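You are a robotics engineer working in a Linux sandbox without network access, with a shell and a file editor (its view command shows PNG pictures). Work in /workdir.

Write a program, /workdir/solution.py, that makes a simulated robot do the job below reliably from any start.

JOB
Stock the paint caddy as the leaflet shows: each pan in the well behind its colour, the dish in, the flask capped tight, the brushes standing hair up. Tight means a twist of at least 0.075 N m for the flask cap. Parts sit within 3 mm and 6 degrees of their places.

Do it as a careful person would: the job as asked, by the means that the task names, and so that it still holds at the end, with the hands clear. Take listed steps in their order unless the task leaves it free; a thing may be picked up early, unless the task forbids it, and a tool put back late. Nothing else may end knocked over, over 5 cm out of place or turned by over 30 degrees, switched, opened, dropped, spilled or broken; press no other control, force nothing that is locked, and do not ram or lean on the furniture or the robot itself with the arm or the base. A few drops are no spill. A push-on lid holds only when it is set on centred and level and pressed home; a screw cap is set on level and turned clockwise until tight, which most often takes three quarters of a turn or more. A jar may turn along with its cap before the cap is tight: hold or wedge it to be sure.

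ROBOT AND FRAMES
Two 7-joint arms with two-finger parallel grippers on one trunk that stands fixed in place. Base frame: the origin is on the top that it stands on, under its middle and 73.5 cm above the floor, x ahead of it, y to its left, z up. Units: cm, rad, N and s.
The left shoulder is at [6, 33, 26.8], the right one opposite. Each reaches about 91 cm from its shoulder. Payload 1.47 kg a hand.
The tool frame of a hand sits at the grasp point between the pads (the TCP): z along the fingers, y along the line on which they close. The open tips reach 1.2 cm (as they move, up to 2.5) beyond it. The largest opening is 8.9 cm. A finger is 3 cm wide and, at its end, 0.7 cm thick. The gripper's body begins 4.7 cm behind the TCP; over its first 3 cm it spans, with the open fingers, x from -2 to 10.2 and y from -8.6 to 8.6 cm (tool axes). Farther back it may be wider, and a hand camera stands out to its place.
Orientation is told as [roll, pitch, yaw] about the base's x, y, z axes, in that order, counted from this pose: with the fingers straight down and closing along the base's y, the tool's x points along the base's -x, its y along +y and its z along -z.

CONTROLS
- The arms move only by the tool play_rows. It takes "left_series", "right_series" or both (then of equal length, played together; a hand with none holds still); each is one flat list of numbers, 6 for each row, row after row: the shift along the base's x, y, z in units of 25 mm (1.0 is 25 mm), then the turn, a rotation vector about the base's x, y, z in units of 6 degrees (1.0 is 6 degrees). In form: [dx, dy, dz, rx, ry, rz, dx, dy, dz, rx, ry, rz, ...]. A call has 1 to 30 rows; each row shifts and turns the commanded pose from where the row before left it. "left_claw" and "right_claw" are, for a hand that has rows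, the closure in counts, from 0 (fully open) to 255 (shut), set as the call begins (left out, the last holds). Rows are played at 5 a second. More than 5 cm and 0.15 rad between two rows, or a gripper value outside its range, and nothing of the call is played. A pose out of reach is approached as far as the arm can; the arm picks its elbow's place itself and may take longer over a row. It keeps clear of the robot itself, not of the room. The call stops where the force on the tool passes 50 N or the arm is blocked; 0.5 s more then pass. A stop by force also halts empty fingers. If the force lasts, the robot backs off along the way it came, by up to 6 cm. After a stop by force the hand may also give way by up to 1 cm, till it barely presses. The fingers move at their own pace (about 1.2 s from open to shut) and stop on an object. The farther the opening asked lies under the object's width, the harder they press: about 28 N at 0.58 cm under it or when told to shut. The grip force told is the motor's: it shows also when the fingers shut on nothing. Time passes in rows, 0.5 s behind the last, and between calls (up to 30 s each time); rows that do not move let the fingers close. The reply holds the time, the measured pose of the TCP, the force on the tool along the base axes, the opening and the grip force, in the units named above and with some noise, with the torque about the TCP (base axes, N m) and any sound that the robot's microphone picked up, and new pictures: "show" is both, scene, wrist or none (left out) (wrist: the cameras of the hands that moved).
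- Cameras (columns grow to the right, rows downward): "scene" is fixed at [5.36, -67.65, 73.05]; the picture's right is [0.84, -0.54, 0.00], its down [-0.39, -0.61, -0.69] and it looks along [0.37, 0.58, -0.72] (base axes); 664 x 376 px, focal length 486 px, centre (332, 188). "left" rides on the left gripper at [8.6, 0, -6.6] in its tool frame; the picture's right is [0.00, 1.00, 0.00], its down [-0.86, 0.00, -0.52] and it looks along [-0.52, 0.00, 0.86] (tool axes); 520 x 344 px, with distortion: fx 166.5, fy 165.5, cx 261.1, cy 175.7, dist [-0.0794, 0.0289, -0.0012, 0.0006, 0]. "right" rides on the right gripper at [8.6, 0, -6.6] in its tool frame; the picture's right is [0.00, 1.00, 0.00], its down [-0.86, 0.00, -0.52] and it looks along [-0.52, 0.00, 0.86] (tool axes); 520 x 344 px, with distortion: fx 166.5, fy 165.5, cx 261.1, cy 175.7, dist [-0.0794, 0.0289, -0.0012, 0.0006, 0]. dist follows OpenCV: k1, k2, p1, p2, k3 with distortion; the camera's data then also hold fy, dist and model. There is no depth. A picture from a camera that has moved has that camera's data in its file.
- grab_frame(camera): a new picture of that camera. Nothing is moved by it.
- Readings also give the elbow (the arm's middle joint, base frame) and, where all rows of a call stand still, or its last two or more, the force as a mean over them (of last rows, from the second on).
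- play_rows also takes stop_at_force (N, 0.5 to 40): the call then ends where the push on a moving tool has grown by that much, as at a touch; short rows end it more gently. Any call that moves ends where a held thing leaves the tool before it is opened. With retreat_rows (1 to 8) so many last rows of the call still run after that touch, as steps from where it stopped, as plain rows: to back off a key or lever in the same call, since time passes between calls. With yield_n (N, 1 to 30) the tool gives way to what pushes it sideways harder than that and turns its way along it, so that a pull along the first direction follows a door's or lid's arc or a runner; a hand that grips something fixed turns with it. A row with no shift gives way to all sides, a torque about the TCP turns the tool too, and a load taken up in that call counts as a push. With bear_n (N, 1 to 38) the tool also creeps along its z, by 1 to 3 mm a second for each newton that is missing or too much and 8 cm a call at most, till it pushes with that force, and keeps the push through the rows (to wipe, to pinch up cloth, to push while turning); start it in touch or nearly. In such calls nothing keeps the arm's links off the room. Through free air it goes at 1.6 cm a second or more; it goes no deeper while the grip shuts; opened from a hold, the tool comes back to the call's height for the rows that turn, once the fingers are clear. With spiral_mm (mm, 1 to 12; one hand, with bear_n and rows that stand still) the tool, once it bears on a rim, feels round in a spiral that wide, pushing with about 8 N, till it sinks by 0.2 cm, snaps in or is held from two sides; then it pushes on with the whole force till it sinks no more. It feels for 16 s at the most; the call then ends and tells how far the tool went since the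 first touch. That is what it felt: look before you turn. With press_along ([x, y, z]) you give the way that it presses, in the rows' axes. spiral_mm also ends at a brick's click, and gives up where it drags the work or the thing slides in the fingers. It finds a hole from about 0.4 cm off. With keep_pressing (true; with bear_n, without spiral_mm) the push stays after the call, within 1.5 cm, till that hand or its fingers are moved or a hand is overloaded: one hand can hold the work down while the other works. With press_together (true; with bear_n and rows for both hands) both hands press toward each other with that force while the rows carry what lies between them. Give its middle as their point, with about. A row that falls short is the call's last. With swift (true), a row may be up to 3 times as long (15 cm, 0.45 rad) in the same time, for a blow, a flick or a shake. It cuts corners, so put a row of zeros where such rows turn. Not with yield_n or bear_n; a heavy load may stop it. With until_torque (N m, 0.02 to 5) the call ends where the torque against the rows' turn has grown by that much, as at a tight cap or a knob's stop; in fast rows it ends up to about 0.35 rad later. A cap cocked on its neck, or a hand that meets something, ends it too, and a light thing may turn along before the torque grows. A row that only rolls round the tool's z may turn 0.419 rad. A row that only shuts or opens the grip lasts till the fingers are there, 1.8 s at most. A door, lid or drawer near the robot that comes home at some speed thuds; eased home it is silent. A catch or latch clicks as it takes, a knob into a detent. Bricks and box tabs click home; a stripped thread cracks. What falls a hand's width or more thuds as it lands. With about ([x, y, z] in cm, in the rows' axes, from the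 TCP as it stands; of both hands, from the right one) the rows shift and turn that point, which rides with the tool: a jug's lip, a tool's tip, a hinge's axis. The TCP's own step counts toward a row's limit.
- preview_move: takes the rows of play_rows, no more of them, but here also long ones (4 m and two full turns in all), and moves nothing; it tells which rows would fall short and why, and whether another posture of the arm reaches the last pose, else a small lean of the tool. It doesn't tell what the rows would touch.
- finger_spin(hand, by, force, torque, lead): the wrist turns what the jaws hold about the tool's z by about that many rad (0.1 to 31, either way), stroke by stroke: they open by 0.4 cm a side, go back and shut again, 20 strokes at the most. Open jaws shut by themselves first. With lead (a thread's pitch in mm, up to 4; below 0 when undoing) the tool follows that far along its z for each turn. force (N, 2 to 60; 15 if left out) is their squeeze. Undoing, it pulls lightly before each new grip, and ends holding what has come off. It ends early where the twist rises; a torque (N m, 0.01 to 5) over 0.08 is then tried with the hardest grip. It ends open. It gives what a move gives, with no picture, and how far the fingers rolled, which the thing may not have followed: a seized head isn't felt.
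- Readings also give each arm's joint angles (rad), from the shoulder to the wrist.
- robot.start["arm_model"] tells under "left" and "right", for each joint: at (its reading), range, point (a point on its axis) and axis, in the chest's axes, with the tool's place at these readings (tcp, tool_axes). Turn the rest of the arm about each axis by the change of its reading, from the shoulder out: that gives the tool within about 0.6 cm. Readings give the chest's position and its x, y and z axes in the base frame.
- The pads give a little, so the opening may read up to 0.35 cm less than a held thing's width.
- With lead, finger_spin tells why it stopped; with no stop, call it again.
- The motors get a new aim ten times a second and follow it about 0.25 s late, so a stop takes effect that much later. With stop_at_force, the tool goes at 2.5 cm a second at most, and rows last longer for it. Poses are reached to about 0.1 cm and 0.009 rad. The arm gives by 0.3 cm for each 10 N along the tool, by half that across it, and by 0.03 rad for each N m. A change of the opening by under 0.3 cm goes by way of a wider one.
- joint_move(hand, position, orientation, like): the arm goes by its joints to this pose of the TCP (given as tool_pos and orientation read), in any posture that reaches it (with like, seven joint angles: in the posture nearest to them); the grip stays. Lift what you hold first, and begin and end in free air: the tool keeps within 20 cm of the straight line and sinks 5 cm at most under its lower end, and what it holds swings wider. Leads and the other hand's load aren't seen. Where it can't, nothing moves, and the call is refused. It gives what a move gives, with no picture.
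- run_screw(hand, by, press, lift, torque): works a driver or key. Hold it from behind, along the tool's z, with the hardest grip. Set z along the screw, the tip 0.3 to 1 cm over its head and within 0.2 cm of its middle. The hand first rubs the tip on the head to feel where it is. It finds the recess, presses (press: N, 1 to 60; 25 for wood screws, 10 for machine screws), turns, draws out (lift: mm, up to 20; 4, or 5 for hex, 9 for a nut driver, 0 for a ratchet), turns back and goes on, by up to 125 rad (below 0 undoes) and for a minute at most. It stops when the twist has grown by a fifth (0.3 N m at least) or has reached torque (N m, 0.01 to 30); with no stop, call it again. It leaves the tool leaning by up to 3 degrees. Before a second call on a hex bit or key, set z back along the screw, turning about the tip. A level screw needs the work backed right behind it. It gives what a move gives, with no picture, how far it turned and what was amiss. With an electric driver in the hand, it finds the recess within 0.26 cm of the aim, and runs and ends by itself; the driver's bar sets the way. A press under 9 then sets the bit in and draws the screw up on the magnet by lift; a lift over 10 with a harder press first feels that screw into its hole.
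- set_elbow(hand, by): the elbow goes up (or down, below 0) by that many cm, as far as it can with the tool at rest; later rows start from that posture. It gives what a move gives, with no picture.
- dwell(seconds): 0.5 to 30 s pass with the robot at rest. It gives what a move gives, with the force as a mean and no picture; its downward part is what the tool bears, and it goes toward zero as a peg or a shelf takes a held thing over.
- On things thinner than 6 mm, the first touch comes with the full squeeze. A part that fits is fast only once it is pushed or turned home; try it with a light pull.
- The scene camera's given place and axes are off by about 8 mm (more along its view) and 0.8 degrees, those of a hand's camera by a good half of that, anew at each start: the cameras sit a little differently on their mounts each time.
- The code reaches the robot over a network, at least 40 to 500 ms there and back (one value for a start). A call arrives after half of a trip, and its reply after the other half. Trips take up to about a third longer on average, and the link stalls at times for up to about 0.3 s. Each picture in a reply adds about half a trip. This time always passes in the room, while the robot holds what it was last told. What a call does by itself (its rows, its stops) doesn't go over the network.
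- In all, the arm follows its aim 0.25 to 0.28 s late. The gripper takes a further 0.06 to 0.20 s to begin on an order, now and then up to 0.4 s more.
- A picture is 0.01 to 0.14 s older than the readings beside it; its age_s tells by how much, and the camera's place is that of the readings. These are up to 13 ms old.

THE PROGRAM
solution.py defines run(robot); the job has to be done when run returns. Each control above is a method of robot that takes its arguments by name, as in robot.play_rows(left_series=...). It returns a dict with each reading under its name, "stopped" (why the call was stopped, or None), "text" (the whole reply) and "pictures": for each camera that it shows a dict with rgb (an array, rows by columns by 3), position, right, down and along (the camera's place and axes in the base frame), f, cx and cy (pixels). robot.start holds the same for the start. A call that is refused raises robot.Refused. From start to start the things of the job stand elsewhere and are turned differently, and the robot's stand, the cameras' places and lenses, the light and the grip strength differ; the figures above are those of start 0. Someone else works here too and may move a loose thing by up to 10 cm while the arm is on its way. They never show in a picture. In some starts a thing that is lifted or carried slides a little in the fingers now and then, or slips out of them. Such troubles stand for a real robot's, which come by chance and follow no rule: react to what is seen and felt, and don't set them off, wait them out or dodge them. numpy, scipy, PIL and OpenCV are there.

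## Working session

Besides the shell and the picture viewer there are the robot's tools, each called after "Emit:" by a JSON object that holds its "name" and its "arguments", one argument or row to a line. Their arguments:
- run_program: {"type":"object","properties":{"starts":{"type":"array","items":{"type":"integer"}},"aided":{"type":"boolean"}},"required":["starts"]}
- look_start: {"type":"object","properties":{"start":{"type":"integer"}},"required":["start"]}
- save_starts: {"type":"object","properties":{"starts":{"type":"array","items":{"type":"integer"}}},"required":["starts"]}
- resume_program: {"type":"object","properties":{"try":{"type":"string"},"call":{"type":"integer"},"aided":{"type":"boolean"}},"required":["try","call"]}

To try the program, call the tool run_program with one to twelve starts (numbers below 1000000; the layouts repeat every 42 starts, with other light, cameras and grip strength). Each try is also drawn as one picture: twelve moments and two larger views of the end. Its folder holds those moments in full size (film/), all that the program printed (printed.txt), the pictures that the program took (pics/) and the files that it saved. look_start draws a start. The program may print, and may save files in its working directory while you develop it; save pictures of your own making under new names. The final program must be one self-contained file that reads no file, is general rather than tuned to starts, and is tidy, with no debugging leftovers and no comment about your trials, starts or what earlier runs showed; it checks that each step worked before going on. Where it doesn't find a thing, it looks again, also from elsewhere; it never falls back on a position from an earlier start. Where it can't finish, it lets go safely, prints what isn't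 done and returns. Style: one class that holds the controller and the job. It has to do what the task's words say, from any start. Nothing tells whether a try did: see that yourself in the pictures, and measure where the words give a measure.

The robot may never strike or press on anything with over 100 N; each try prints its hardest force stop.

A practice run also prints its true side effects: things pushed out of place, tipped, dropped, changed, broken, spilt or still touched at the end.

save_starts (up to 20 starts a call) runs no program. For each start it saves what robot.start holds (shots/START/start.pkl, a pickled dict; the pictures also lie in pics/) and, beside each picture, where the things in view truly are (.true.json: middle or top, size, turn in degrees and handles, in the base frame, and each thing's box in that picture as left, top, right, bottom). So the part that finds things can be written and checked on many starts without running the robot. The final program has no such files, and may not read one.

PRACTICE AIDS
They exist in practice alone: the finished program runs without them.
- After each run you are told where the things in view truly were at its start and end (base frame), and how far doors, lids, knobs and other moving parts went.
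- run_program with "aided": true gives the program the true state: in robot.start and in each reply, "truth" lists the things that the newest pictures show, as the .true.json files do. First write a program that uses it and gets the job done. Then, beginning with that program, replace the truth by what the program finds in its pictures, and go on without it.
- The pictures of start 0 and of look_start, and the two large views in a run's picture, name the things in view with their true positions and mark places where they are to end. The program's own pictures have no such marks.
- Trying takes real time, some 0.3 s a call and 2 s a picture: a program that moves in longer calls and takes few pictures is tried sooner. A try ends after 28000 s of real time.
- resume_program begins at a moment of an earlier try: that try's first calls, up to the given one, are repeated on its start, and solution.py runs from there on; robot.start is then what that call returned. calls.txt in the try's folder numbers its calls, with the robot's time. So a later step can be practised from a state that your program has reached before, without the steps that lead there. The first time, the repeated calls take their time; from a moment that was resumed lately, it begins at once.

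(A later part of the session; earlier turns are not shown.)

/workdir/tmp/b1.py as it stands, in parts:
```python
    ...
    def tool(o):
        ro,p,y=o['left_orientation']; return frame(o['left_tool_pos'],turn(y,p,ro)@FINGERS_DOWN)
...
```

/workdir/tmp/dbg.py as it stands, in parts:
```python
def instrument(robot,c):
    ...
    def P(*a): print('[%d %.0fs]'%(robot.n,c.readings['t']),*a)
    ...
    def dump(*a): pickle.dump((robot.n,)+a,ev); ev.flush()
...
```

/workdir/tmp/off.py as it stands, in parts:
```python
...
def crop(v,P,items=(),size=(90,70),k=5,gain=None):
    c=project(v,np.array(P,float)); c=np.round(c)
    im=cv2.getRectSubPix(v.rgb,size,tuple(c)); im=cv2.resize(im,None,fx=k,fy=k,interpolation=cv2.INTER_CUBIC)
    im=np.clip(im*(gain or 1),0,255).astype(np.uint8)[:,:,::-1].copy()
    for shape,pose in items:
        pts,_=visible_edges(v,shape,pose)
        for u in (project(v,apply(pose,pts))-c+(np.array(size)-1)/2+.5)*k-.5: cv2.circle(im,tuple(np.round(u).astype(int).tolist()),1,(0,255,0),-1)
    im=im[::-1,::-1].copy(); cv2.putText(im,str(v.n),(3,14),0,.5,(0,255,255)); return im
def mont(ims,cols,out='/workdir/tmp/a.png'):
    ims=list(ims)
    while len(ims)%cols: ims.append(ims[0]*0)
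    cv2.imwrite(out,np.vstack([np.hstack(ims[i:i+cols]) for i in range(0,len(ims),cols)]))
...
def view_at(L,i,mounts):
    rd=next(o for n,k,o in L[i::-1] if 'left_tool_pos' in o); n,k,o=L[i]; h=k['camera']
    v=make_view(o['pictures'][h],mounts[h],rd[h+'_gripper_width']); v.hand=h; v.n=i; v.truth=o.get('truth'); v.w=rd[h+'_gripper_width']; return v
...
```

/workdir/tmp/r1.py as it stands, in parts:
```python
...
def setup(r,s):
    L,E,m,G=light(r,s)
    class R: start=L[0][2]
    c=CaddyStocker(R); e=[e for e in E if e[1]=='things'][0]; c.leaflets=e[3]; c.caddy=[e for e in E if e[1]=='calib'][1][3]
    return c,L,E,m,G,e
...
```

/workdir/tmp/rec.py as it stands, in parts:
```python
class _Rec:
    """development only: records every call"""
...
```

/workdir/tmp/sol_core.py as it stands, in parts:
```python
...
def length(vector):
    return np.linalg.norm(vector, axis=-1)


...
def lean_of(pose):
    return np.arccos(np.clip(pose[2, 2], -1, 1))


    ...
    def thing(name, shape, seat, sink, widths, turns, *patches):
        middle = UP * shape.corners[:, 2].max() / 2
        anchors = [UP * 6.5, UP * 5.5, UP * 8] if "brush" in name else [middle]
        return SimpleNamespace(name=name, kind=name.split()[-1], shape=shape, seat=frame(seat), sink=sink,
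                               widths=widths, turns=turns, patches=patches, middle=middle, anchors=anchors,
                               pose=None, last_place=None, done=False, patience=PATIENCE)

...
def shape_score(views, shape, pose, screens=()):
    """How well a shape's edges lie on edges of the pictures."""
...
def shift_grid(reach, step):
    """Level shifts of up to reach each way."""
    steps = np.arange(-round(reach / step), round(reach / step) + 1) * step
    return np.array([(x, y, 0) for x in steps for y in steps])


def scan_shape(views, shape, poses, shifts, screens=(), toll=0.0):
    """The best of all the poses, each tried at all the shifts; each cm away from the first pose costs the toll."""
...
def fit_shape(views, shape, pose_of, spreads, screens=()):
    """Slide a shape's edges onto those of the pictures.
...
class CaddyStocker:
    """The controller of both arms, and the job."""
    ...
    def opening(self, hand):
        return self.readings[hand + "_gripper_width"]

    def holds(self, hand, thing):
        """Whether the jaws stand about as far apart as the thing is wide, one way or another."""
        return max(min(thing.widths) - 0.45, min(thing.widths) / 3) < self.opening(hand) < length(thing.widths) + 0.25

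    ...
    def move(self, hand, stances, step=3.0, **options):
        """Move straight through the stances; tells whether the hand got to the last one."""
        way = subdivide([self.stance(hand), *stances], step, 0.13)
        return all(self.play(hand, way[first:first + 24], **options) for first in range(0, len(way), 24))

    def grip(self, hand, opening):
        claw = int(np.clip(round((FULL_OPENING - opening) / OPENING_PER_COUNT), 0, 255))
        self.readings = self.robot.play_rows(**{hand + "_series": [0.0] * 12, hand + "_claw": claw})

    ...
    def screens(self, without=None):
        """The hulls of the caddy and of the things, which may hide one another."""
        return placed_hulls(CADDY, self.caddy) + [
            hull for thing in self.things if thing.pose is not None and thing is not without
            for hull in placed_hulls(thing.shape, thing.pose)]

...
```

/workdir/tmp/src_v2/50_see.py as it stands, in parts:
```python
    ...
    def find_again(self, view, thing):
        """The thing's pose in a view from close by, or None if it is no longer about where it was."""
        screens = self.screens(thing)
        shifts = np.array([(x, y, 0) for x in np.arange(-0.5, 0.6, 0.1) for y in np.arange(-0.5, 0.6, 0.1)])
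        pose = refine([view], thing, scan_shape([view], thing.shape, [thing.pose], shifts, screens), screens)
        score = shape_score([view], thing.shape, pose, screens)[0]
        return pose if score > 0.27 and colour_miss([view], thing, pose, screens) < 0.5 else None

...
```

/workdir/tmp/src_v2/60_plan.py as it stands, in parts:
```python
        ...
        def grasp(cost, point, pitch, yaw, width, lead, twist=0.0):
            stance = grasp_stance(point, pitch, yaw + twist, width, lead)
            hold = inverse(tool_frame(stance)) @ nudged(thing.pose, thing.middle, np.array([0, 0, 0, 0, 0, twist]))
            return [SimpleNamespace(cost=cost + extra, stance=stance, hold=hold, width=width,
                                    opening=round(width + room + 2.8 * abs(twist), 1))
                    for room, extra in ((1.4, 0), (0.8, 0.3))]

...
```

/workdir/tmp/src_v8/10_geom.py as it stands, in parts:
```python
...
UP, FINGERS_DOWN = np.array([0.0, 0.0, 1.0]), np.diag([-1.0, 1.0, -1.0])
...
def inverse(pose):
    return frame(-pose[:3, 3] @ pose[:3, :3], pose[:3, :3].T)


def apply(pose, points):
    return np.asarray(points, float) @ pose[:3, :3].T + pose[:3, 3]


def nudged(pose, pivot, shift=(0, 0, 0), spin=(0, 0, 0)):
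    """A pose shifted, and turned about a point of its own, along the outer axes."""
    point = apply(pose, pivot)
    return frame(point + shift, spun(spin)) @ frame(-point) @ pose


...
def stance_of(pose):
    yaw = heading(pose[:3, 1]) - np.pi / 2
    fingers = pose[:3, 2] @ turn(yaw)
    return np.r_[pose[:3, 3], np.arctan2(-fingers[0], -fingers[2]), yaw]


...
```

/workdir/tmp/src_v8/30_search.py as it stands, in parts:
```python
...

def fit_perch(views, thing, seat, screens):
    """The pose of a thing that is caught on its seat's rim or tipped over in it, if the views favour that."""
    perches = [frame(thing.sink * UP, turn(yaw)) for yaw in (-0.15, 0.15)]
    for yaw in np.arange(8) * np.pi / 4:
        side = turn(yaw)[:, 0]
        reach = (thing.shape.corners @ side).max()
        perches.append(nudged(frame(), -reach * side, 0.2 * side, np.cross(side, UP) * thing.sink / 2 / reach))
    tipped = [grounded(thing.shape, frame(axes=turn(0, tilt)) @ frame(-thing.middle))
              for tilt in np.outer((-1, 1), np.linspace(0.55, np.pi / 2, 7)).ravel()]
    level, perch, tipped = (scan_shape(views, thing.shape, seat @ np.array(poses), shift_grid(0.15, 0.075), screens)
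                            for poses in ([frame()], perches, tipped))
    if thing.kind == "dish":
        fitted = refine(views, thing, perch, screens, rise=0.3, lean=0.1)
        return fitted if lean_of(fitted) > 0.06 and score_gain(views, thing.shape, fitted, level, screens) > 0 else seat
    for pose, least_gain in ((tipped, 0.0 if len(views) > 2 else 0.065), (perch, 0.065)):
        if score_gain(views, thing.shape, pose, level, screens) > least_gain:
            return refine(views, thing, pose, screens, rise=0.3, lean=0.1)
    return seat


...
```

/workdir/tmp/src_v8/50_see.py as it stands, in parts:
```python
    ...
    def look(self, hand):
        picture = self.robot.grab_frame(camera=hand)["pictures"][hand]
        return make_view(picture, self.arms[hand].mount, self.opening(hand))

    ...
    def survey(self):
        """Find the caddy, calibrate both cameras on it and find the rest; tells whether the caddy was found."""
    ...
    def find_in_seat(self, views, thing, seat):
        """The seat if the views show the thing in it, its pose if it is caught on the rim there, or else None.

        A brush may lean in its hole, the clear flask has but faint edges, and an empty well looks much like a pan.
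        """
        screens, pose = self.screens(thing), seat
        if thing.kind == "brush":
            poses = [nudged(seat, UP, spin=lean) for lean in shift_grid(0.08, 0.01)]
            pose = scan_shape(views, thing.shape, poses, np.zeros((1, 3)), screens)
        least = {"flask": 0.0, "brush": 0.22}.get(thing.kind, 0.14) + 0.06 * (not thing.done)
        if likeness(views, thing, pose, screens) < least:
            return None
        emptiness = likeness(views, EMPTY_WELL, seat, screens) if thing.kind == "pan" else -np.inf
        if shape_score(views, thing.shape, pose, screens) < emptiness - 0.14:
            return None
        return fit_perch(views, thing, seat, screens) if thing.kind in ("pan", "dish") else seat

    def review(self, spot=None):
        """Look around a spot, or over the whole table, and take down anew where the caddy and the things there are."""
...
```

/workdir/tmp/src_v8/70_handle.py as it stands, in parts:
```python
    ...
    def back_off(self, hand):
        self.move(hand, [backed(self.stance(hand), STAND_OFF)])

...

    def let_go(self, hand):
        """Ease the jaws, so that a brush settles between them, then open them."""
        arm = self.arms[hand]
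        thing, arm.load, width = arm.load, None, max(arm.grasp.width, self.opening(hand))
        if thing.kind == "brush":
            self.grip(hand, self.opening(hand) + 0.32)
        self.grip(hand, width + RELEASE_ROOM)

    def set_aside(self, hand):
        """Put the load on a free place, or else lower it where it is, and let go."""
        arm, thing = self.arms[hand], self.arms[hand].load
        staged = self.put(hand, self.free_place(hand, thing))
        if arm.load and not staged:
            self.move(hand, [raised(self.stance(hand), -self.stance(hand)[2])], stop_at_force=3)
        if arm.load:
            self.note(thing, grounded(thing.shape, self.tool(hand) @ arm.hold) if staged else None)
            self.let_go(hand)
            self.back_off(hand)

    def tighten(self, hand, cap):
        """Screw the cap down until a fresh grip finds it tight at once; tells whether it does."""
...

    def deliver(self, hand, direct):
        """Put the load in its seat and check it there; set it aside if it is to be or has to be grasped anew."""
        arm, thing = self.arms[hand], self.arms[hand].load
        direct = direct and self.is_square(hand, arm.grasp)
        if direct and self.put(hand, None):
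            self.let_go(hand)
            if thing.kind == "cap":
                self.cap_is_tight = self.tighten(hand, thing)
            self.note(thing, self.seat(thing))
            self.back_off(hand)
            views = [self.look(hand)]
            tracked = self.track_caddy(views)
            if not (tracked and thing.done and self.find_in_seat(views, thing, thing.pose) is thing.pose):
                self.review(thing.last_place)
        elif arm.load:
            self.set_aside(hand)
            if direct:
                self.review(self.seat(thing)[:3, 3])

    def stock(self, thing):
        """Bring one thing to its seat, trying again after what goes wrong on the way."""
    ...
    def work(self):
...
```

```bash
cd /workdir/tmp && cat ../src/10_geom.py | sed -n 1,110p; cat > b2.py <<'E'
"lean of the brushes in the view after letting go"
from r1 import *
np.set_printoptions(suppress=True,precision=2,linewidth=220)
for a in sys.argv[1:]:
    r,s=a.split('_')
    try: c,L,E,m,G,e=setup(r,s)
    except Exception: continue
    for i,ev in enumerate(E):
        if ev[1]!='placed' or 'brush' not in ev[2]: continue
        n,seat=ev[0],ev[3]; t=next(x for x in c.things if x.name==ev[2]); v=view_at(L,n,m); c.caddy=next(x for x in E[i+1:] if x[1]=='state')[2]
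        cl=v.tool[:3,1]; ac=np.cross(cl,UP); ac*=np.sign(ac@v.tool[:3,2]); A=np.array([ac,cl,UP]); sc=c.screens(t)
        poses=[nudged(seat,UP,spin=l) for l in shift_grid(0.08,0.01)]
        p=scan_shape([v],t.shape,poses,np.zeros((1,3)),sc)
        f=lambda x: nudged(p,UP,np.r_[x[:2],0],np.r_[x[2:],0]); q=f(fit_shape([v],t.shape,f,(.03,.03,.02,.02),sc))
        tr=[x for x in v.truth or [] if x['name'].endswith(t.name)]
        print(a,t.name[:5],'scan',np.degrees(A@p[:3,2])[:2],'fit',np.degrees(A@q[:3,2])[:2],'sc %.2f %.2f %.2f'%tuple(shape_score([v],t.shape,x,sc) for x in (seat,p,q)),'mid',(A@(apply(q,t.middle)-apply(seat,t.middle)))[:2],*(('TRUE',(A@(tr[0]['centre']-apply(seat,t.middle)))[:2],tr[0]['tilt']) if tr else ()),flush=True)
E
(OMP_NUM_THREADS=1 python3 b2.py 021_132 021_136 021_137 021_139 021_140 021_142 021_143 021_144 021_148 020_88 > b2a.txt 2>&1 & OMP_NUM_THREADS=1 python3 b2.py 023_142 023_150 023_152 023_155 023_156 023_157 023_159 023_161 023_162 023_163 > b2b.txt 2>&1; wait); cat b2a.txt b2b.txt | sort -k2,2 -s
```

```text
# ---------------------------------------------------------------- geometry

UP, FINGERS_DOWN = np.array([0.0, 0.0, 1.0]), np.diag([-1.0, 1.0, -1.0])


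def turn(yaw=0.0, pitch=0.0, roll=0.0):
    """Rotation matrix: roll about x, then pitch about y, then yaw about z."""
    (cz, cy, cx), (sz, sy, sx) = np.cos([yaw, pitch, roll]), np.sin([yaw, pitch, roll])
    return np.array([[cz * cy, cz * sy * sx - sz * cx, cz * sy * cx + sz * sx],
                     [sz * cy, sz * sy * sx + cz * cx, sz * sy * cx - cz * sx],
                     [-sy, cy * sx, cy * cx]])


def spun(spin):
    return cv2.Rodrigues(np.asarray(spin, float))[0]


def spin_of(axes):
    return Rotation.from_matrix(axes).as_rotvec()


def frame(origin=(0, 0, 0), axes=np.eye(3)):
    result = np.eye(4)
    result[:3, :3], result[:3, 3] = axes, origin
    return result


def inverse(pose):
    return frame(-pose[:3, 3] @ pose[:3, :3], pose[:3, :3].T)


def apply(pose, points):
    return np.asarray(points, float) @ pose[:3, :3].T + pose[:3, 3]


def nudged(pose, pivot, shift=(0, 0, 0), spin=(0, 0, 0)):
    """A pose shifted, and turned about a point of its own, along the outer axes."""
    point = apply(pose, pivot)
    return frame(point + shift, spun(spin)) @ frame(-point) @ pose


def slid(pose, values):
    """A pose shifted by values[:2] on the table and turned by values[2] about the upright."""
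    return nudged(pose, (0, 0, 0), (*values[:2], 0), values[2] * UP)


def wrap(angle, period=2 * np.pi):
    return (angle + period / 2) % period - period / 2


def heading(vector):
    return np.arctan2(vector[1], vector[0])


def length(vector):
    return np.linalg.norm(vector, axis=-1)


def unit(vector):
    return vector / (length(vector)[..., None] + 1e-9)


def lean_of(pose):
    return np.arccos(np.clip(pose[2, 2], -1, 1))


def tool_frame(stance):
    return frame(stance[:3], turn(stance[4], stance[3]) @ FINGERS_DOWN)


def stance_of(pose):
    yaw = heading(pose[:3, 1]) - np.pi / 2
    fingers = pose[:3, 2] @ turn(yaw)
    return np.r_[pose[:3, 3], np.arctan2(-fingers[0], -fingers[2]), yaw]


def raised(stance, by):
    return stance + (0, 0, by, 0, 0)


def backed(stance, by):
    """A stance drawn back along its fingers."""
    return stance - np.r_[by * tool_frame(stance)[:3, 2], 0, 0]


def subdivide(stances, step, swing):
    """Stances along a way, at most step apart in place and swing in angle; the first is left out."""
    way = []
    for start, end in zip(stances, stances[1:]):
        change = np.r_[(end - start)[:3], wrap((end - start)[3:])]
        count = int(np.ceil(max(length(change[:3]) / step, length(change[3:]) / swing, 0.5)))
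        way += [start + change * (i + 1) / count for i in range(count)]
    return way


def outline(half_x, half_y, corner=0.0):
    """Anticlockwise outline of a rectangle with rounded corners."""
    steps = np.arange(7.5, 90, 15) if corner else [45.0]
    points = []
    for quarter, signs in enumerate([(1, 1), (-1, 1), (-1, -1), (1, -1)]):
        for angle in np.radians(90 * quarter + np.array(steps)):
            bulge = corner * 1.005 * np.array([np.cos(angle), np.sin(angle)])
            points.append(np.array([half_x - corner, half_y - corner]) * signs + bulge)
    return np.array(points)


def circle(radius):
    return outline(radius, radius, radius)

021_132 black scan [4.16 0.26] fit [4.35 0.14] sc 0.48 0.60 0.61 mid [0.53 0.01]
021_136 black scan [ 0.   -0.14] fit [ 0.27 -0.09] sc 0.62 0.62 0.61 mid [0.03 0.02]
021_137 black scan [ 0.57 -0.31] fit [ 0.75 -0.22] sc 0.56 0.59 0.59 mid [0.09 0.01]
021_139 black scan [0.57 0.01] fit [ 0.52 -0.06] sc 0.61 0.63 0.63 mid [0.06 0.01]
021_140 black scan [0.   0.12] fit [0.05 0.16] sc 0.64 0.64 0.63 mid [0.01 0.  ]
021_142 black scan [ 0.   -0.07] fit [0.36 0.04] sc 0.60 0.60 0.60 mid [0.05 0.03]
021_143 black scan [0.5  0.69] fit [0.52 0.55] sc 0.48 0.60 0.64 mid [0.06 0.05]
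021_144 black scan [ 0.57 -0.14] fit [ 0.36 -0.06] sc 0.61 0.62 0.62 mid [0.04 0.01]
021_148 black scan [ 1.15 -0.04] fit [1.47 0.02] sc 0.52 0.59 0.58 mid [0.18 0.02]
020_88 black scan [0.   0.02] fit [ 0.4  -0.18] sc 0.59 0.59 0.63 mid [ 0.05 -0.01]
023_142 black scan [ 0.79 -0.22] fit [ 0.57 -0.39] sc 0.52 0.54 0.56 mid [0.07 0.01]
023_150 black scan [0.77 0.13] fit [0.58 0.13] sc 0.50 0.58 0.59 mid [0.07 0.02]
023_152 black scan [ 0.47 -0.38] fit [ 0.79 -0.29] sc 0.55 0.58 0.60 mid [ 0.1  -0.01]
023_155 black scan [0.55 0.53] fit [0.49 0.32] sc 0.51 0.57 0.63 mid [0.06 0.04]
023_156 black scan [0.78 0.13] fit [0.73 0.07] sc 0.52 0.57 0.57 mid [0.09 0.02]
023_157 black scan [0.78 0.49] fit [0.73 0.42] sc 0.52 0.54 0.57 mid [0.09 0.01]
023_159 black scan [3.34 0.12] fit [3.   0.15] sc 0.47 0.56 0.58 mid [0.36 0.02]
023_161 black scan [0.57 0.05] fit [0.41 0.11] sc 0.61 0.63 0.62 mid [0.05 0.01]
023_162 black scan [ 0.48 -0.24] fit [ 0.64 -0.24] sc 0.45 0.57 0.57 mid [ 0.08 -0.03]
023_163 black scan [ 0.   -0.02] fit [0.03 0.18] sc 0.60 0.60 0.61 mid [0.01 0.01]
021_132 blue  scan [0.56 0.03] fit [0.65 0.22] sc 0.55 0.61 0.60 mid [ 0.08 -0.01]
021_136 blue  scan [3.62 0.1 ] fit [3.77 0.14] sc 0.45 0.58 0.58 mid [0.46 0.01]
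021_137 blue  scan [ 3.47 -0.33] fit [ 3.39 -0.44] sc 0.48 0.60 0.60 mid [ 0.42 -0.03]
021_139 blue  scan [0.57 0.16] fit [0.62 0.33] sc 0.58 0.62 0.63 mid [0.08 0.01]
021_140 blue  scan [-0.57  0.07] fit [ 0.02 -0.01] sc 0.56 0.56 0.62 mid [ 0.   -0.02]
021_142 blue  scan [0.57 0.01] fit [0.74 0.16] sc 0.58 0.61 0.62 mid [0.09 0.02]
021_143 blue  scan [0.51 0.82] fit [0.37 0.76] sc 0.43 0.62 0.62 mid [0.04 0.07]
021_144 blue  scan [0.58 0.43] fit [0.4  0.19] sc 0.51 0.58 0.62 mid [0.05 0.04]
021_148 blue  scan [0.57 0.02] fit [0.37 0.3 ] sc 0.56 0.59 0.64 mid [0.04 0.03]
020_88 blue  scan [ 0.  -0.1] fit [ 0.19 -0.15] sc 0.63 0.63 0.63 mid [ 0.03 -0.  ]
023_142 blue  scan [ 0.57 -0.14] fit [ 0.56 -0.09] sc 0.61 0.61 0.61 mid [0.07 0.  ]
023_150 blue  scan [ 3.58 -0.44] fit [ 3.71 -0.44] sc 0.30 0.59 0.59 mid [ 0.45 -0.06]
023_152 blue  scan [ 0.57 -0.05] fit [ 0.39 -0.08] sc 0.60 0.61 0.61 mid [0.05 0.  ]
023_155 blue  scan [ 0.51 -0.19] fit [ 0.33 -0.1 ] sc 0.54 0.56 0.57 mid [ 0.04 -0.01]
023_156 blue  scan [ 0.57 -0.3 ] fit [ 0.69 -0.16] sc 0.56 0.59 0.63 mid [0.08 0.03]
023_157 blue  scan [ 0.49 -0.32] fit [ 0.57 -0.2 ] sc 0.56 0.58 0.61 mid [ 0.07 -0.02]
023_159 blue  scan [0.78 0.21] fit [0.45 0.28] sc 0.46 0.52 0.54 mid [0.06 0.03]
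023_161 blue  scan [ 0.   -0.09] fit [ 0.36 -0.14] sc 0.63 0.63 0.62 mid [ 0.05 -0.  ]
023_162 blue  scan [0.   0.09] fit [ 0.13 -0.12] sc 0.60 0.60 0.64 mid [ 0.02 -0.02]
023_163 blue  scan [0.   0.01] fit [ 0.2  -0.06] sc 0.58 0.58 0.60 mid [ 0.02 -0.01]
021_132 red b scan [0.55 0.11] fit [ 0.57 -0.08] sc 0.57 0.58 0.61 mid [0.07 0.01] TRUE [0.1  0.01] 0
021_136 red b scan [ 0.   -0.47] fit [ 0.28 -0.44] sc 0.58 0.58 0.58 mid [0.03 0.02] TRUE [-0.08  0.03] 0
021_137 red b scan [ 0.   -0.12] fit [ 0.47 -0.11] sc 0.57 0.57 0.58 mid [0.06 0.  ] TRUE [-0.06  0.08] 0
021_139 red b scan [0.   0.03] fit [0.18 0.33] sc 0.62 0.62 0.65 mid [0.02 0.02] TRUE [-0.08  0.06] 0
021_140 red b scan [-2.55 -0.24] fit [-2.41 -0.31] sc 0.41 0.56 0.56 mid [-0.29 -0.03] TRUE [-0.19  0.01] 2
021_142 red b scan [ 0.57 -0.09] fit [ 0.75 -0.27] sc 0.60 0.63 0.64 mid [ 0.09 -0.01] TRUE [-0.02  0.02] 0
021_143 red b scan [2.26 0.77] fit [2.45 0.8 ] sc 0.23 0.62 0.63 mid [0.3  0.11] TRUE [0.34 0.05] 2
021_144 red b scan [0.   0.16] fit [0.3  0.05] sc 0.66 0.66 0.67 mid [0.04 0.  ] TRUE [-0.09 -0.02] 0
021_148 red b scan [-2.84 -0.64] fit [-2.53 -0.78] sc 0.34 0.62 0.63 mid [-0.31 -0.08] TRUE [-0.32 -0.19] 3
020_88 red b scan [1.52 1.22] fit [1.75 1.31] sc 0.26 0.60 0.61 mid [0.21 0.16] TRUE [0.13 0.17] 2
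023_142 red b scan [ 0.   -0.18] fit [ 0.34 -0.  ] sc 0.63 0.63 0.64 mid [ 0.04 -0.  ] TRUE [-0.02  0.08] 0
023_150 red b scan [4.   0.64] fit [3.61 0.52] sc 0.55 0.56 0.54 mid [0.44 0.01] TRUE [-0.04  0.  ] 0
023_152 red b scan [0.   0.18] fit [0.53 0.07] sc 0.57 0.57 0.59 mid [0.07 0.  ] TRUE [0.07 0.03] 0
023_155 red b scan [2.83 0.22] fit [3.05 0.25] sc 0.41 0.60 0.59 mid [0.37 0.07] TRUE [0.32 0.05] 3
023_156 red b scan [0.   0.43] fit [0.5  0.52] sc 0.54 0.54 0.56 mid [0.06 0.02] TRUE [-0.02 -0.01] 0
023_157 red b scan [0.57 0.03] fit [0.48 0.01] sc 0.66 0.67 0.67 mid [ 0.06 -0.01] TRUE [-0.07 -0.02] 0
023_159 red b scan [0.56 0.75] fit [0.64 0.65] sc 0.45 0.56 0.56 mid [0.08 0.04] TRUE [-0.1   0.06] 0
023_161 red b scan [0.   0.06] fit [ 0.07 -0.03] sc 0.63 0.63 0.63 mid [ 0.01 -0.  ] TRUE [-0.06  0.04] 0
023_162 red b scan [-1.29 -2.06] fit [-1.3  -2.05] sc 0.29 0.60 0.60 mid [-0.16 -0.25] TRUE [-0.22 -0.28] 2
023_163 red b scan [ 0.   -0.14] fit [ 0.03 -0.2 ] sc 0.63 0.63 0.69 mid [ 0.   -0.03] TRUE [ 0.02 -0.02] 0
```

```bash
cd /workdir/tmp && cat > b3.py <<'E'
"lean of the brushes in the last four views"
from r1 import *
np.set_printoptions(suppress=True,precision=2,linewidth=220)
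for a in sys.argv[1:]:
    r,s=a.split('_')
    try: c,L,E,m,G,e=setup(r,s)
    except Exception: continue
    c.caddy=[x for x in E if x[1]=='state'][-1][2]; vs=[view_at(L,g,m) for g in G[-4:]]; out=[]
    for t in c.things[-3:]:
        seat=c.seat(t); sc=c.screens(t)
        poses=[nudged(seat,UP,spin=l) for l in shift_grid(0.08,0.01)]
        p=scan_shape(vs,t.shape,poses,np.zeros((1,3)),sc)
        f=lambda x: nudged(p,UP,np.r_[x[:2],0],np.r_[x[2:],0]); q=f(fit_shape(vs,t.shape,f,(.03,.03,.02,.02),sc))
        out.append('%s %.1f deg %.2f cm (sc %.2f %.2f)'%(t.name[:5],np.degrees(lean_of(q)),length(apply(q,t.middle)-apply(seat,t.middle)),shape_score(vs,t.shape,seat,sc),shape_score(vs,t.shape,q,sc)))
    print(a,' | '.join(out),flush=True)
E
(OMP_NUM_THREADS=1 python3 b3.py 021_132 021_136 021_137 021_139 021_140 021_142 021_143 021_144 021_148 020_88 > b2a.txt 2>&1 & OMP_NUM_THREADS=1 python3 b3.py 023_142 023_150 023_152 023_155 023_156 023_157 023_159 023_161 023_162 023_163 > b2b.txt 2>&1; wait); cat b2a.txt b2b.txt
cat > b4.py <<'E'
from r1 import *
ims=[]
for a,name in (('021_132','black brush'),('023_150','red brush'),('021_136','blue brush'),('023_155','red brush')):
    r,s=a.split('_'); c,L,E,m,G,e=setup(r,s); ev=[x for x in E if x[1]=='placed' and x[2]==name][0]; t=next(x for x in c.things if x.name==name)
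    h=[x for x in E if x[1]=='hold' and x[0]<ev[0]][-1]
    for n,pose in ((h[0],None),(ev[0],ev[3])):
        v=view_at(L,n,m); v.n=n; pose=v.tool@h[4] if pose is None else pose
        ims.append(crop(v,apply(pose,12*UP),[(t.shape,pose)],size=(66,300),k=3))
mont(ims,8)
E
python3 b4.py
```

```text
021_132 black 3.6 deg 0.45 cm (sc 0.09 0.48) | blue  0.4 deg 0.05 cm (sc 0.44 0.48) | red b 0.3 deg 0.05 cm (sc 0.56 0.55)
021_136 black 0.2 deg 0.02 cm (sc 0.52 0.55) | blue  3.2 deg 0.39 cm (sc 0.12 0.51) | red b 0.5 deg 0.06 cm (sc 0.54 0.57)
021_137 black 0.0 deg 0.02 cm (sc 0.49 0.48) | blue  3.3 deg 0.40 cm (sc 0.11 0.40) | red b 0.3 deg 0.03 cm (sc 0.56 0.56)
021_139 black 0.4 deg 0.05 cm (sc 0.49 0.55) | blue  0.2 deg 0.03 cm (sc 0.47 0.49) | red b 0.5 deg 0.06 cm (sc 0.47 0.53)
021_140 black 0.3 deg 0.03 cm (sc 0.49 0.52) | blue  0.4 deg 0.05 cm (sc 0.41 0.47) | red b 3.2 deg 0.39 cm (sc 0.22 0.58)
021_142 black 0.3 deg 0.02 cm (sc 0.45 0.49) | blue  0.3 deg 0.03 cm (sc 0.45 0.48) | red b 0.7 deg 0.07 cm (sc 0.44 0.51)
021_143 black 0.1 deg 0.01 cm (sc 0.50 0.50) | blue  0.2 deg 0.01 cm (sc 0.43 0.43) | red b 2.0 deg 0.20 cm (sc 0.20 0.58)
021_144 black 0.4 deg 0.04 cm (sc 0.49 0.52) | blue  0.2 deg 0.03 cm (sc 0.41 0.43) | red b 0.3 deg 0.03 cm (sc 0.53 0.57)
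021_148 black 0.1 deg 0.02 cm (sc 0.51 0.53) | blue  0.2 deg 0.04 cm (sc 0.48 0.50) | red b 3.1 deg 0.38 cm (sc 0.33 0.64)
020_88 black 0.3 deg 0.02 cm (sc 0.48 0.50) | blue  0.4 deg 0.06 cm (sc 0.43 0.48) | red b 1.8 deg 0.23 cm (sc 0.29 0.55)
023_142 black 0.1 deg 0.01 cm (sc 0.49 0.49) | blue  0.3 deg 0.03 cm (sc 0.41 0.42) | red b 0.5 deg 0.05 cm (sc 0.48 0.52)
023_150 black 0.3 deg 0.03 cm (sc 0.52 0.53) | blue  3.2 deg 0.39 cm (sc 0.07 0.45) | red b 0.3 deg 0.05 cm (sc 0.53 0.55)
023_152 black 0.3 deg 0.03 cm (sc 0.53 0.55) | blue  0.3 deg 0.03 cm (sc 0.44 0.47) | red b 0.1 deg 0.02 cm (sc 0.55 0.57)
023_155 black 0.2 deg 0.02 cm (sc 0.48 0.48) | blue  0.3 deg 0.03 cm (sc 0.37 0.40) | red b 2.8 deg 0.33 cm (sc 0.17 0.50)
023_156 black 0.3 deg 0.03 cm (sc 0.46 0.48) | blue  0.5 deg 0.05 cm (sc 0.37 0.41) | red b 0.3 deg 0.04 cm (sc 0.52 0.54)
023_157 black 0.3 deg 0.04 cm (sc 0.47 0.49) | blue  0.2 deg 0.02 cm (sc 0.45 0.46) | red b 0.3 deg 0.03 cm (sc 0.57 0.59)
023_159 black 0.1 deg 0.01 cm (sc 0.55 0.55) | blue  0.2 deg 0.02 cm (sc 0.45 0.47) | red b 0.3 deg 0.03 cm (sc 0.61 0.63)
023_161 black 0.3 deg 0.03 cm (sc 0.55 0.57) | blue  0.0 deg 0.01 cm (sc 0.46 0.46) | red b 0.1 deg 0.02 cm (sc 0.56 0.57)
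023_162 black 0.3 deg 0.02 cm (sc 0.48 0.51) | blue  0.2 deg 0.01 cm (sc 0.45 0.46) | red b 2.6 deg 0.32 cm (sc 0.40 0.56)
023_163 black 0.2 deg 0.01 cm (sc 0.51 0.51) | blue  0.3 deg 0.03 cm (sc 0.43 0.45) | red b 0.7 deg 0.07 cm (sc 0.55 0.60)
```

View /workdir/tmp/a.png

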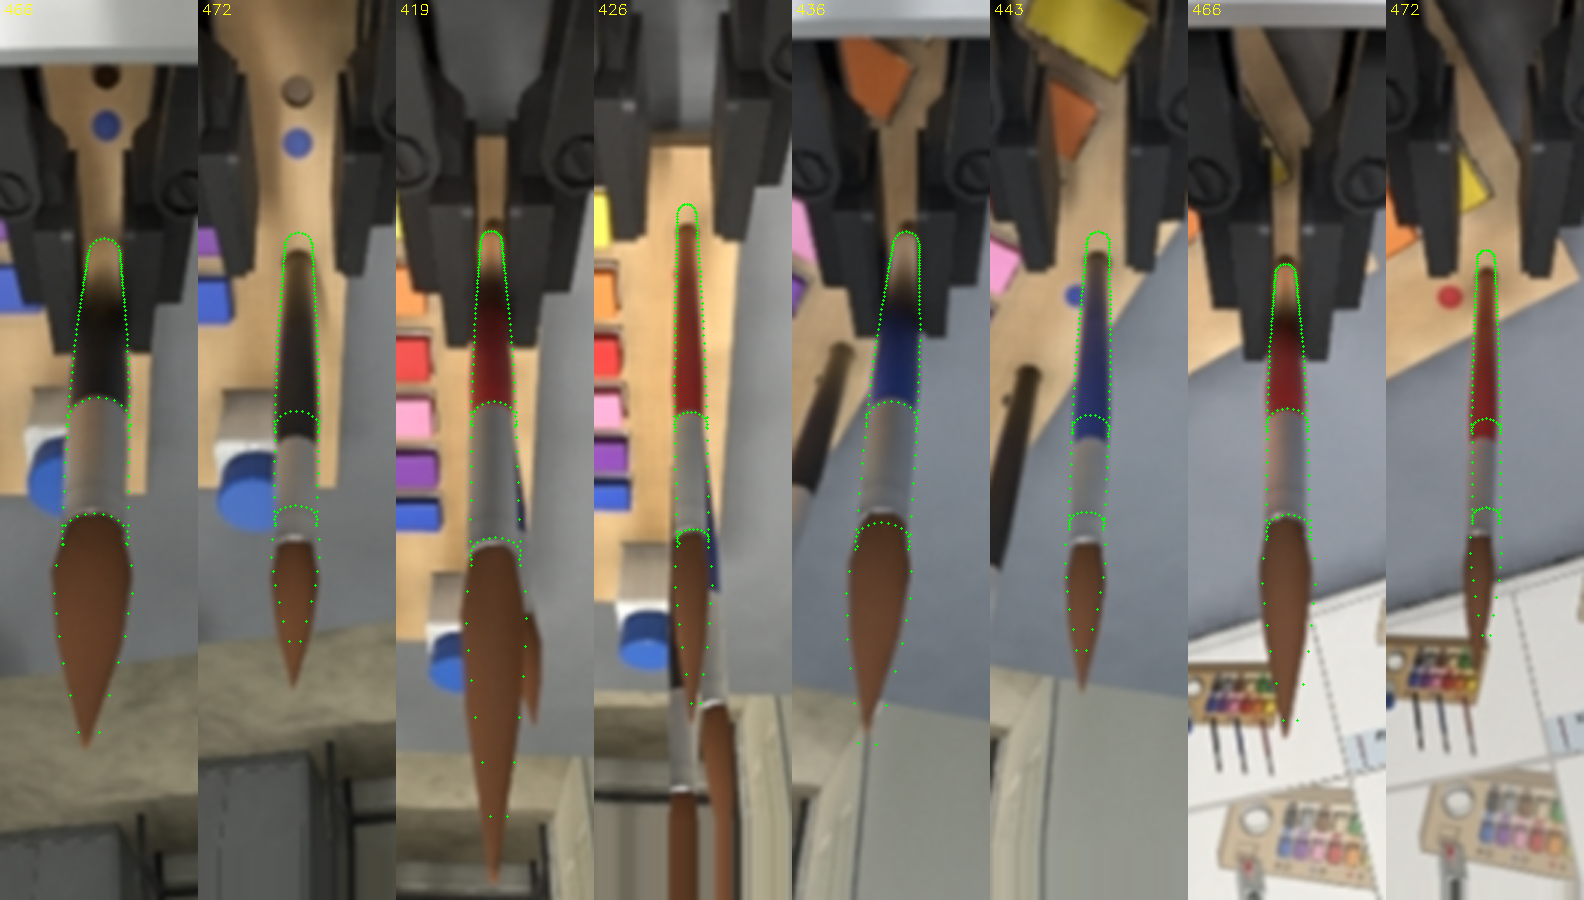

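```bash
cd /workdir && grep -n "def distance" -A4 src/10_geom.py && python3 - <<'E'
def sub(p,old,new):
    s=open(p).read(); assert s.count(old)==1,(p,old); open(p,'w').write(s.replace(old,new))
sub('src/30_search.py','''def fit_perch(views''','''def fit_lean(views, brush, seat, screens):
    """The pose of a brush that stands or leans in its hole."""
    poses = [nudged(seat, UP, spin=lean) for lean in shift_grid(0.08, 0.01)]
    return scan_shape(views, brush.shape, [seat, *poses], np.zeros((1, 3)), screens, toll=0.05)


def fit_perch(views''')
sub('src/50_see.py','''        screens, pose = self.screens(thing), seat
        if thing.kind == "brush":
            poses = [nudged(seat, UP, spin=lean) for lean in shift_grid(0.08, 0.01)]
            pose = scan_shape(views, thing.shape, poses, np.zeros((1, 3)), screens)
''','''        screens = self.screens(thing)
        pose = fit_lean(views, thing, seat, screens) if thing.kind == "brush" else seat
''')
sub('src/70_handle.py','''    def let_go(self, hand):
        """Ease the jaws, so that a brush settles between them, then open them."""
        arm = self.arms[hand]
        thing, arm.load, width = arm.load, None, max(arm.grasp.width, self.opening(hand))
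''','''    def let_go(self, hand, thing):
        """Ease the jaws, so that a brush settles between them, then open them."""
        arm = self.arms[hand]
        arm.load, width = None, max(arm.grasp.width, self.opening(hand))
''')
sub('src/70_handle.py','''            self.let_go(hand)
            self.back_off(hand)
''','''            self.let_go(hand, thing)
            self.back_off(hand)
''')
sub('src/70_handle.py','''    def deliver(self''','''    def straighten(self, hand, brush):
        """While a brush leans in its hole between the open jaws, take hold again, turn it upright and let go."""
        seat, screens = self.seat(brush), self.screens(brush)
        for _ in range(5):
            if lean_of(fit_lean([self.look(hand)], brush, seat, screens)) < 0.025:
                return
            self.grip(hand, 0)
            if self.holds(hand, brush):
                leaning = fit_lean([self.look(hand)], brush, seat, screens)
                self.move(hand, [stance_of(seat @ inverse(leaning) @ self.arms[hand].aim)], stop_at_force=3)
            self.let_go(hand, brush)

    def deliver(self''')
sub('src/70_handle.py','''            self.let_go(hand)
            if thing.kind == "cap":
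                self.cap_is_tight = self.tighten(hand, thing)
''','''            self.let_go(hand, thing)
            if thing.kind == "cap":
                self.cap_is_tight = self.tighten(hand, thing)
            if thing.kind == "brush":
                self.straighten(hand, thing)
''')
E
cat > tmp/x_lean.py <<'E'


def run(robot):
    "development only: in aided tries, the brushes alone, each made to lean a few times"
    if 'truth' not in robot.start:
        return CaddyStocker(robot).work()
    import traceback
    robot=_Rec(robot); c=CaddyStocker(robot); P,tr,hook,dump,state=instrument(robot,c)
    g=globals(); old_lean=g['fit_lean']
    def fl(vs,t,seat,sc):
        p=old_lean(vs,t,seat,sc)
        if len(vs)==1:
            v=vs[0]; cl=v.tool[:3,1]; ac=np.cross(cl,UP); ac*=np.sign(ac@v.tool[:3,2]); A=np.array([ac,cl]); T=tr(t.name)
            P('    LEAN',t.name,'w %.2f'%c.opening('left'),np.degrees(A@p[:3,2]),'sc %.2f %.2f'%(shape_score(vs,t.shape,seat,sc),shape_score(vs,t.shape,p,sc)),*(('TRUE',A@(T[0][0]-apply(seat,t.middle)),T[0][2]) if T else ()))
            dump('lean',t.name,seat,p,c.caddy)
        else: P('    FINAL',t.name,'%.1f deg'%np.degrees(lean_of(p)),tr(t.name))
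        return p
    g['fit_lean']=fl
    old=c.straighten
    def st(hand,brush):
        old(hand,brush); seat=c.seat(brush)
        for a in (0.05,-0.05)*(2 if 'red' in brush.name else 1):
            P('  FORCE',a); c.grip(hand,0); aim=c.arms[hand].aim
            c.move(hand,[stance_of(nudged(seat,(0,0,0),spin=a*aim[:3,1])@inverse(seat)@aim)],stop_at_force=3); c.let_go(hand,brush)
            if a>0: c.move(hand,[stance_of(aim)])
            else: c.move(hand,[stance_of(aim)])
            old(hand,brush)
    c.straighten=st
    try:
        c.survey()
        for t in c.things[-3:]: c.stock(t)
        c.review(c.caddy[:3,3])
    except Exception: traceback.print_exc(); P('CRASH')
    print(('.'*99+'\n')*25); P('END', 'done',sum(t.done for t in c.things))
E
./build.sh tmp/rec.py tmp/dbg.py tmp/x_lean.py
```

```text
152:def distance(shape, pose, other_pose):
153-    """The farthest that any corner of a shape goes between two poses."""
154-    return length(apply(pose, shape.corners) - apply(other_pose, shape.corners)).max()
155-
156-
```

Emit:
{"name": "run_program", "arguments": {
  "starts": [198,199,203,204],
  "aided": true
}}

```text
start 198: the program ran to its end; ended at 361 s after 200 calls; force stops 0; side effects: none; picture: runs/029_start198/film.png
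truly, at the start (base frame, cm): paint caddy middle [31.0, -3.3, 1.4], turned -90.0 degrees; yellow paint pan middle [36.0, -28.1, 0.7], turned -92.0 degrees; orange paint pan middle [17.1, -19.5, 0.7], turned -120.0 degrees; red paint pan middle [46.0, -22.5, 0.7], turned -67.0 degrees; pink paint pan middle [22.2, -31.8, 0.7], turned -98.0 degrees; purple paint pan middle [39.4, -34.0, 0.7], turned -75.0 degrees; blue paint pan middle [17.3, -14.1, 0.7], turned 51.0 degrees; teal paint pan middle [28.5, -33.3, 0.7], turned 105.0 degrees; green paint pan middle [45.7, -28.8, 0.7], turned -106.0 degrees; beige paint pan middle [24.5, -22.0, 0.7], turned -61.0 degrees; brown paint pan middle [28.0, -27.2, 0.7], turned -90.0 degrees; grey paint pan middle [16.4, -26.4, 0.7], turned -117.0 degrees; black paint pan middle [36.4, -22.9, 0.7], turned 83.0 degrees; mixing dish middle [43.8, -14.1, 0.9], turned 75.0 degrees; square water flask middle [42.4, -2.2, 3.1], turned -96.0 degrees; thin red brush middle [21.9, 18.3, 1.7], turned -85.0 degrees
truly, at the end (base frame, cm): paint caddy middle [30.9, -3.3, 1.4], turned -90.0 degrees; yellow paint pan middle [36.0, -28.1, 0.7], turned -92.0 degrees; orange paint pan middle [17.1, -19.5, 0.7], turned -120.0 degrees; red paint pan middle [46.0, -22.5, 0.7], turned -67.0 degrees; pink paint pan middle [22.2, -31.8, 0.7], turned -98.0 degrees; purple paint pan middle [39.4, -34.0, 0.7], turned -75.0 degrees; blue paint pan middle [17.3, -14.1, 0.7], turned 51.0 degrees; teal paint pan middle [28.5, -33.3, 0.7], turned 105.0 degrees; green paint pan middle [45.7, -28.8, 0.7], turned -106.0 degrees; beige paint pan middle [24.5, -22.0, 0.7], turned -61.0 degrees; brown paint pan middle [28.0, -27.2, 0.7], turned -90.0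 degrees; grey paint pan middle [16.4, -26.4, 0.7], turned -117.0 degrees; black paint pan middle [36.4, -22.9, 0.7], turned 83.0 degrees; mixing dish middle [43.8, -14.1, 0.9], turned 75.0 degrees; square water flask middle [42.4, -2.2, 3.1], turned -96.0 degrees; thin red brush middle [36.6, 7.2, 8.6], turned -73.0 degrees
............................................................................
...................................................................................................
...................................................................................................
...................................................................................................
...................................................................................................
...................................................................................................
...................................................................................................
...................................................................................................
...................................................................................................
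...................................................................................................
...................................................................................................
...................................................................................................
...................................................................................................
...................................................................................................
...................................................................................................
...................................................................................................
...................................................................................................
...................................................................................................
...................................................................................................
...................................................................................................
...................................................................................................
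...................................................................................................
...................................................................................................
...................................................................................................
...................................................................................................

[198 361s] END done 3

start 199: the program ran to its end; ended at 338 s after 209 calls; force stops 0; side effects: none; picture: runs/029_start199/film.png
truly, at the start (base frame, cm): paint caddy middle [27.5, -4.0, 1.4], turned -90.0 degrees; yellow paint pan middle [34.6, -27.1, 0.7], turned -128.0 degrees; orange paint pan middle [22.3, -34.1, 0.7], turned -61.0 degrees; red paint pan middle [39.3, -20.9, 0.7], turned -96.0 degrees; pink paint pan middle [28.1, -27.9, 0.7], turned -97.0 degrees; purple paint pan middle [48.7, -29.9, 0.7], turned -83.0 degrees; blue paint pan middle [14.2, -15.7, 0.7], turned -8.0 degrees; teal paint pan middle [20.5, -23.1, 0.7], turned -102.0 degrees; green paint pan middle [44.9, -23.5, 0.7], turned -69.0 degrees; beige paint pan middle [26.5, -23.5, 0.7], turned -80.0 degrees; brown paint pan middle [34.3, -33.5, 0.7], turned -67.0 degrees; grey paint pan middle [15.5, -21.9, 0.7], turned -91.0 degrees; black paint pan middle [32.8, -20.7, 0.7], turned 113.0 degrees; mixing dish middle [40.3, -11.2, 0.9], turned -83.0 degrees; square water flask middle [42.1, -1.0, 3.1], turned -73.0 degrees; thin red brush middle [34.0, 18.0, 1.7], turned -83.0 degrees
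truly, at the end (base frame, cm): paint caddy middle [27.5, -4.0, 1.4], turned -90.0 degrees; yellow paint pan middle [34.6, -27.1, 0.7], turned -128.0 degrees; orange paint pan middle [22.3, -34.1, 0.7], turned -61.0 degrees; red paint pan middle [39.3, -20.9, 0.7], turned -96.0 degrees; pink paint pan middle [28.1, -27.9, 0.7], turned -97.0 degrees; purple paint pan middle [48.7, -29.9, 0.7], turned -83.0 degrees; blue paint pan middle [14.2, -15.7, 0.7], turned -8.0 degrees; teal paint pan middle [20.5, -23.1, 0.7], turned -102.0 degrees; green paint pan middle [44.9, -23.5, 0.7], turned -69.0 degrees; beige paint pan middle [26.5, -23.5, 0.7], turned -80.0 degrees; brown paint pan middle [34.3, -33.5, 0.7], turned -67.0 degrees; grey paint pan middle [15.5, -21.9, 0.7], turned -91.0 degrees; black paint pan middle [32.8, -20.7, 0.7], turned 113.0 degrees; mixing dish middle [40.3, -11.2, 0.9], turned -83.0 degrees; square water flask middle [42.1, -1.0, 3.1], turned -73.0 degrees; thin red brush middle [33.2, 6.5, 8.6], turned -163.0 degrees
............................................................................
...................................................................................................
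...................................................................................................
...................................................................................................
...................................................................................................
...................................................................................................
...................................................................................................
...................................................................................................
...................................................................................................
...................................................................................................
...................................................................................................
...................................................................................................
...................................................................................................
...................................................................................................
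...................................................................................................
...................................................................................................
...................................................................................................
...................................................................................................
...................................................................................................
...................................................................................................
...................................................................................................
...................................................................................................
...................................................................................................
...................................................................................................
...................................................................................................

[209 338s] END done 3

start 203: the program ran to its end; ended at 382 s after 227 calls; force stops 0; side effects: none; picture: runs/029_start203/film.png
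truly, at the start (base frame, cm): paint caddy middle [24.4, -23.3, 1.4], turned -90.0 degrees; yellow paint pan middle [34.8, -46.2, 0.7], turned -87.0 degrees; orange paint pan middle [17.0, -40.5, 0.7], turned 3.0 degrees; red paint pan middle [45.8, -41.2, 0.7], turned -56.0 degrees; pink paint pan middle [27.5, -48.6, 0.7], turned -97.0 degrees; purple paint pan middle [48.1, -52.0, 0.7], turned -95.0 degrees; blue paint pan middle [23.3, -42.3, 0.7], turned 23.0 degrees; teal paint pan middle [23.4, -53.7, 0.7], turned -86.0 degrees; green paint pan middle [41.8, -47.1, 0.7], turned -115.0 degrees; beige paint pan middle [29.2, -42.9, 0.7], turned -99.0 degrees; brown paint pan middle [37.4, -53.3, 0.7], turned 166.0 degrees; grey paint pan middle [9.7, -46.2, 0.7], turned -113.0 degrees; black paint pan middle [34.5, -40.4, 0.7], turned -88.0 degrees; mixing dish middle [41.9, -34.9, 0.9], turned -95.0 degrees; square water flask middle [41.1, -23.3, 3.1], turned 8.0 degrees; thin red brush middle [21.5, -1.1, 1.7], turned -89.0 degrees
truly, at the end (base frame, cm): paint caddy middle [24.3, -23.3, 1.4], turned -90.0 degrees; yellow paint pan middle [34.8, -46.2, 0.7], turned -87.0 degrees; orange paint pan middle [17.0, -40.5, 0.7], turned 3.0 degrees; red paint pan middle [45.8, -41.2, 0.7], turned -56.0 degrees; pink paint pan middle [27.5, -48.6, 0.7], turned -97.0 degrees; purple paint pan middle [48.1, -52.0, 0.7], turned -95.0 degrees; blue paint pan middle [23.3, -42.3, 0.7], turned 23.0 degrees; teal paint pan middle [23.4, -53.7, 0.7], turned -86.0 degrees; green paint pan middle [41.8, -47.1, 0.7], turned -115.0 degrees; beige paint pan middle [29.2, -42.9, 0.7], turned -99.0 degrees; brown paint pan middle [37.4, -53.3, 0.7], turned 166.0 degrees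; grey paint pan middle [9.7, -46.2, 0.7], turned -113.0 degrees; black paint pan middle [34.5, -40.4, 0.7], turned -88.0 degrees; mixing dish middle [41.9, -34.9, 0.9], turned -95.0 degrees; square water flask middle [41.1, -23.3, 3.1], turned 8.0 degrees; thin red brush middle [30.1, -12.8, 8.6], turned -165.0 degrees
............................................................................
...................................................................................................
...................................................................................................
...................................................................................................
...................................................................................................
...................................................................................................
...................................................................................................
...................................................................................................
...................................................................................................
...................................................................................................
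...................................................................................................
...................................................................................................
...................................................................................................
...................................................................................................
...................................................................................................
...................................................................................................
...................................................................................................
...................................................................................................
...................................................................................................
...................................................................................................
...................................................................................................
...................................................................................................
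...................................................................................................
...................................................................................................
...................................................................................................

[226 382s] END done 3

start 204: the program ran to its end; ended at 325 s after 201 calls; force stops 0; side effects: none; picture: runs/029_start204/film.png
truly, at the start (base frame, cm): paint caddy middle [25.2, -2.5, 1.4], turned -94.0 degrees; yellow paint pan middle [33.0, -28.4, 0.7], turned -97.0 degrees; orange paint pan middle [14.5, -27.5, 0.7], turned -47.0 degrees; red paint pan middle [41.3, -23.3, 0.7], turned -107.0 degrees; pink paint pan middle [27.4, -27.1, 0.7], turned -93.0 degrees; purple paint pan middle [47.5, -26.8, 0.7], turned -134.0 degrees; blue paint pan middle [21.6, -20.2, 0.7], turned -119.0 degrees; teal paint pan middle [23.5, -34.6, 0.7], turned -88.0 degrees; green paint pan middle [39.9, -31.0, 0.7], turned -60.0 degrees; beige paint pan middle [28.4, -20.9, 0.7], turned 6.0 degrees; brown paint pan middle [30.8, -33.9, 0.7], turned -82.0 degrees; grey paint pan middle [13.5, -17.5, 0.7], turned -81.0 degrees; black paint pan middle [32.9, -21.6, 0.7], turned -98.0 degrees; mixing dish middle [40.6, -12.8, 0.9], turned -96.0 degrees; square water flask middle [40.4, -5.3, 3.1], turned -77.0 degrees; thin red brush middle [34.3, 19.4, 1.7], turned -90.0 degrees
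truly, at the end (base frame, cm): paint caddy middle [25.2, -2.5, 1.4], turned -94.0 degrees; yellow paint pan middle [33.0, -28.4, 0.7], turned -97.0 degrees; orange paint pan middle [14.5, -27.5, 0.7], turned -47.0 degrees; red paint pan middle [41.3, -23.3, 0.7], turned -107.0 degrees; pink paint pan middle [27.4, -27.1, 0.7], turned -93.0 degrees; purple paint pan middle [47.5, -26.8, 0.7], turned -134.0 degrees; blue paint pan middle [21.6, -20.2, 0.7], turned -119.0 degrees; teal paint pan middle [23.5, -34.6, 0.7], turned -88.0 degrees; green paint pan middle [39.9, -31.0, 0.7], turned -60.0 degrees; beige paint pan middle [28.4, -20.9, 0.7], turned 6.0 degrees; brown paint pan middle [30.8, -33.9, 0.7], turned -82.0 degrees; grey paint pan middle [13.5, -17.5, 0.7], turned -81.0 degrees; black paint pan middle [32.9, -21.6, 0.7], turned -98.0 degrees; mixing dish middle [40.6, -12.8, 0.9], turned -96.0 degrees; square water flask middle [40.4, -5.3, 3.1], turned -77.0 degrees; thin red brush middle [31.7, 7.6, 8.6], turned -170.0 degrees
............................................................................
...................................................................................................
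...................................................................................................
...................................................................................................
...................................................................................................
...................................................................................................
...................................................................................................
...................................................................................................
...................................................................................................
...................................................................................................
...................................................................................................
...................................................................................................
...................................................................................................
...................................................................................................
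...................................................................................................
...................................................................................................
...................................................................................................
...................................................................................................
...................................................................................................
...................................................................................................
...................................................................................................
...................................................................................................
...................................................................................................
...................................................................................................
...................................................................................................

[201 325s] END done 3
```

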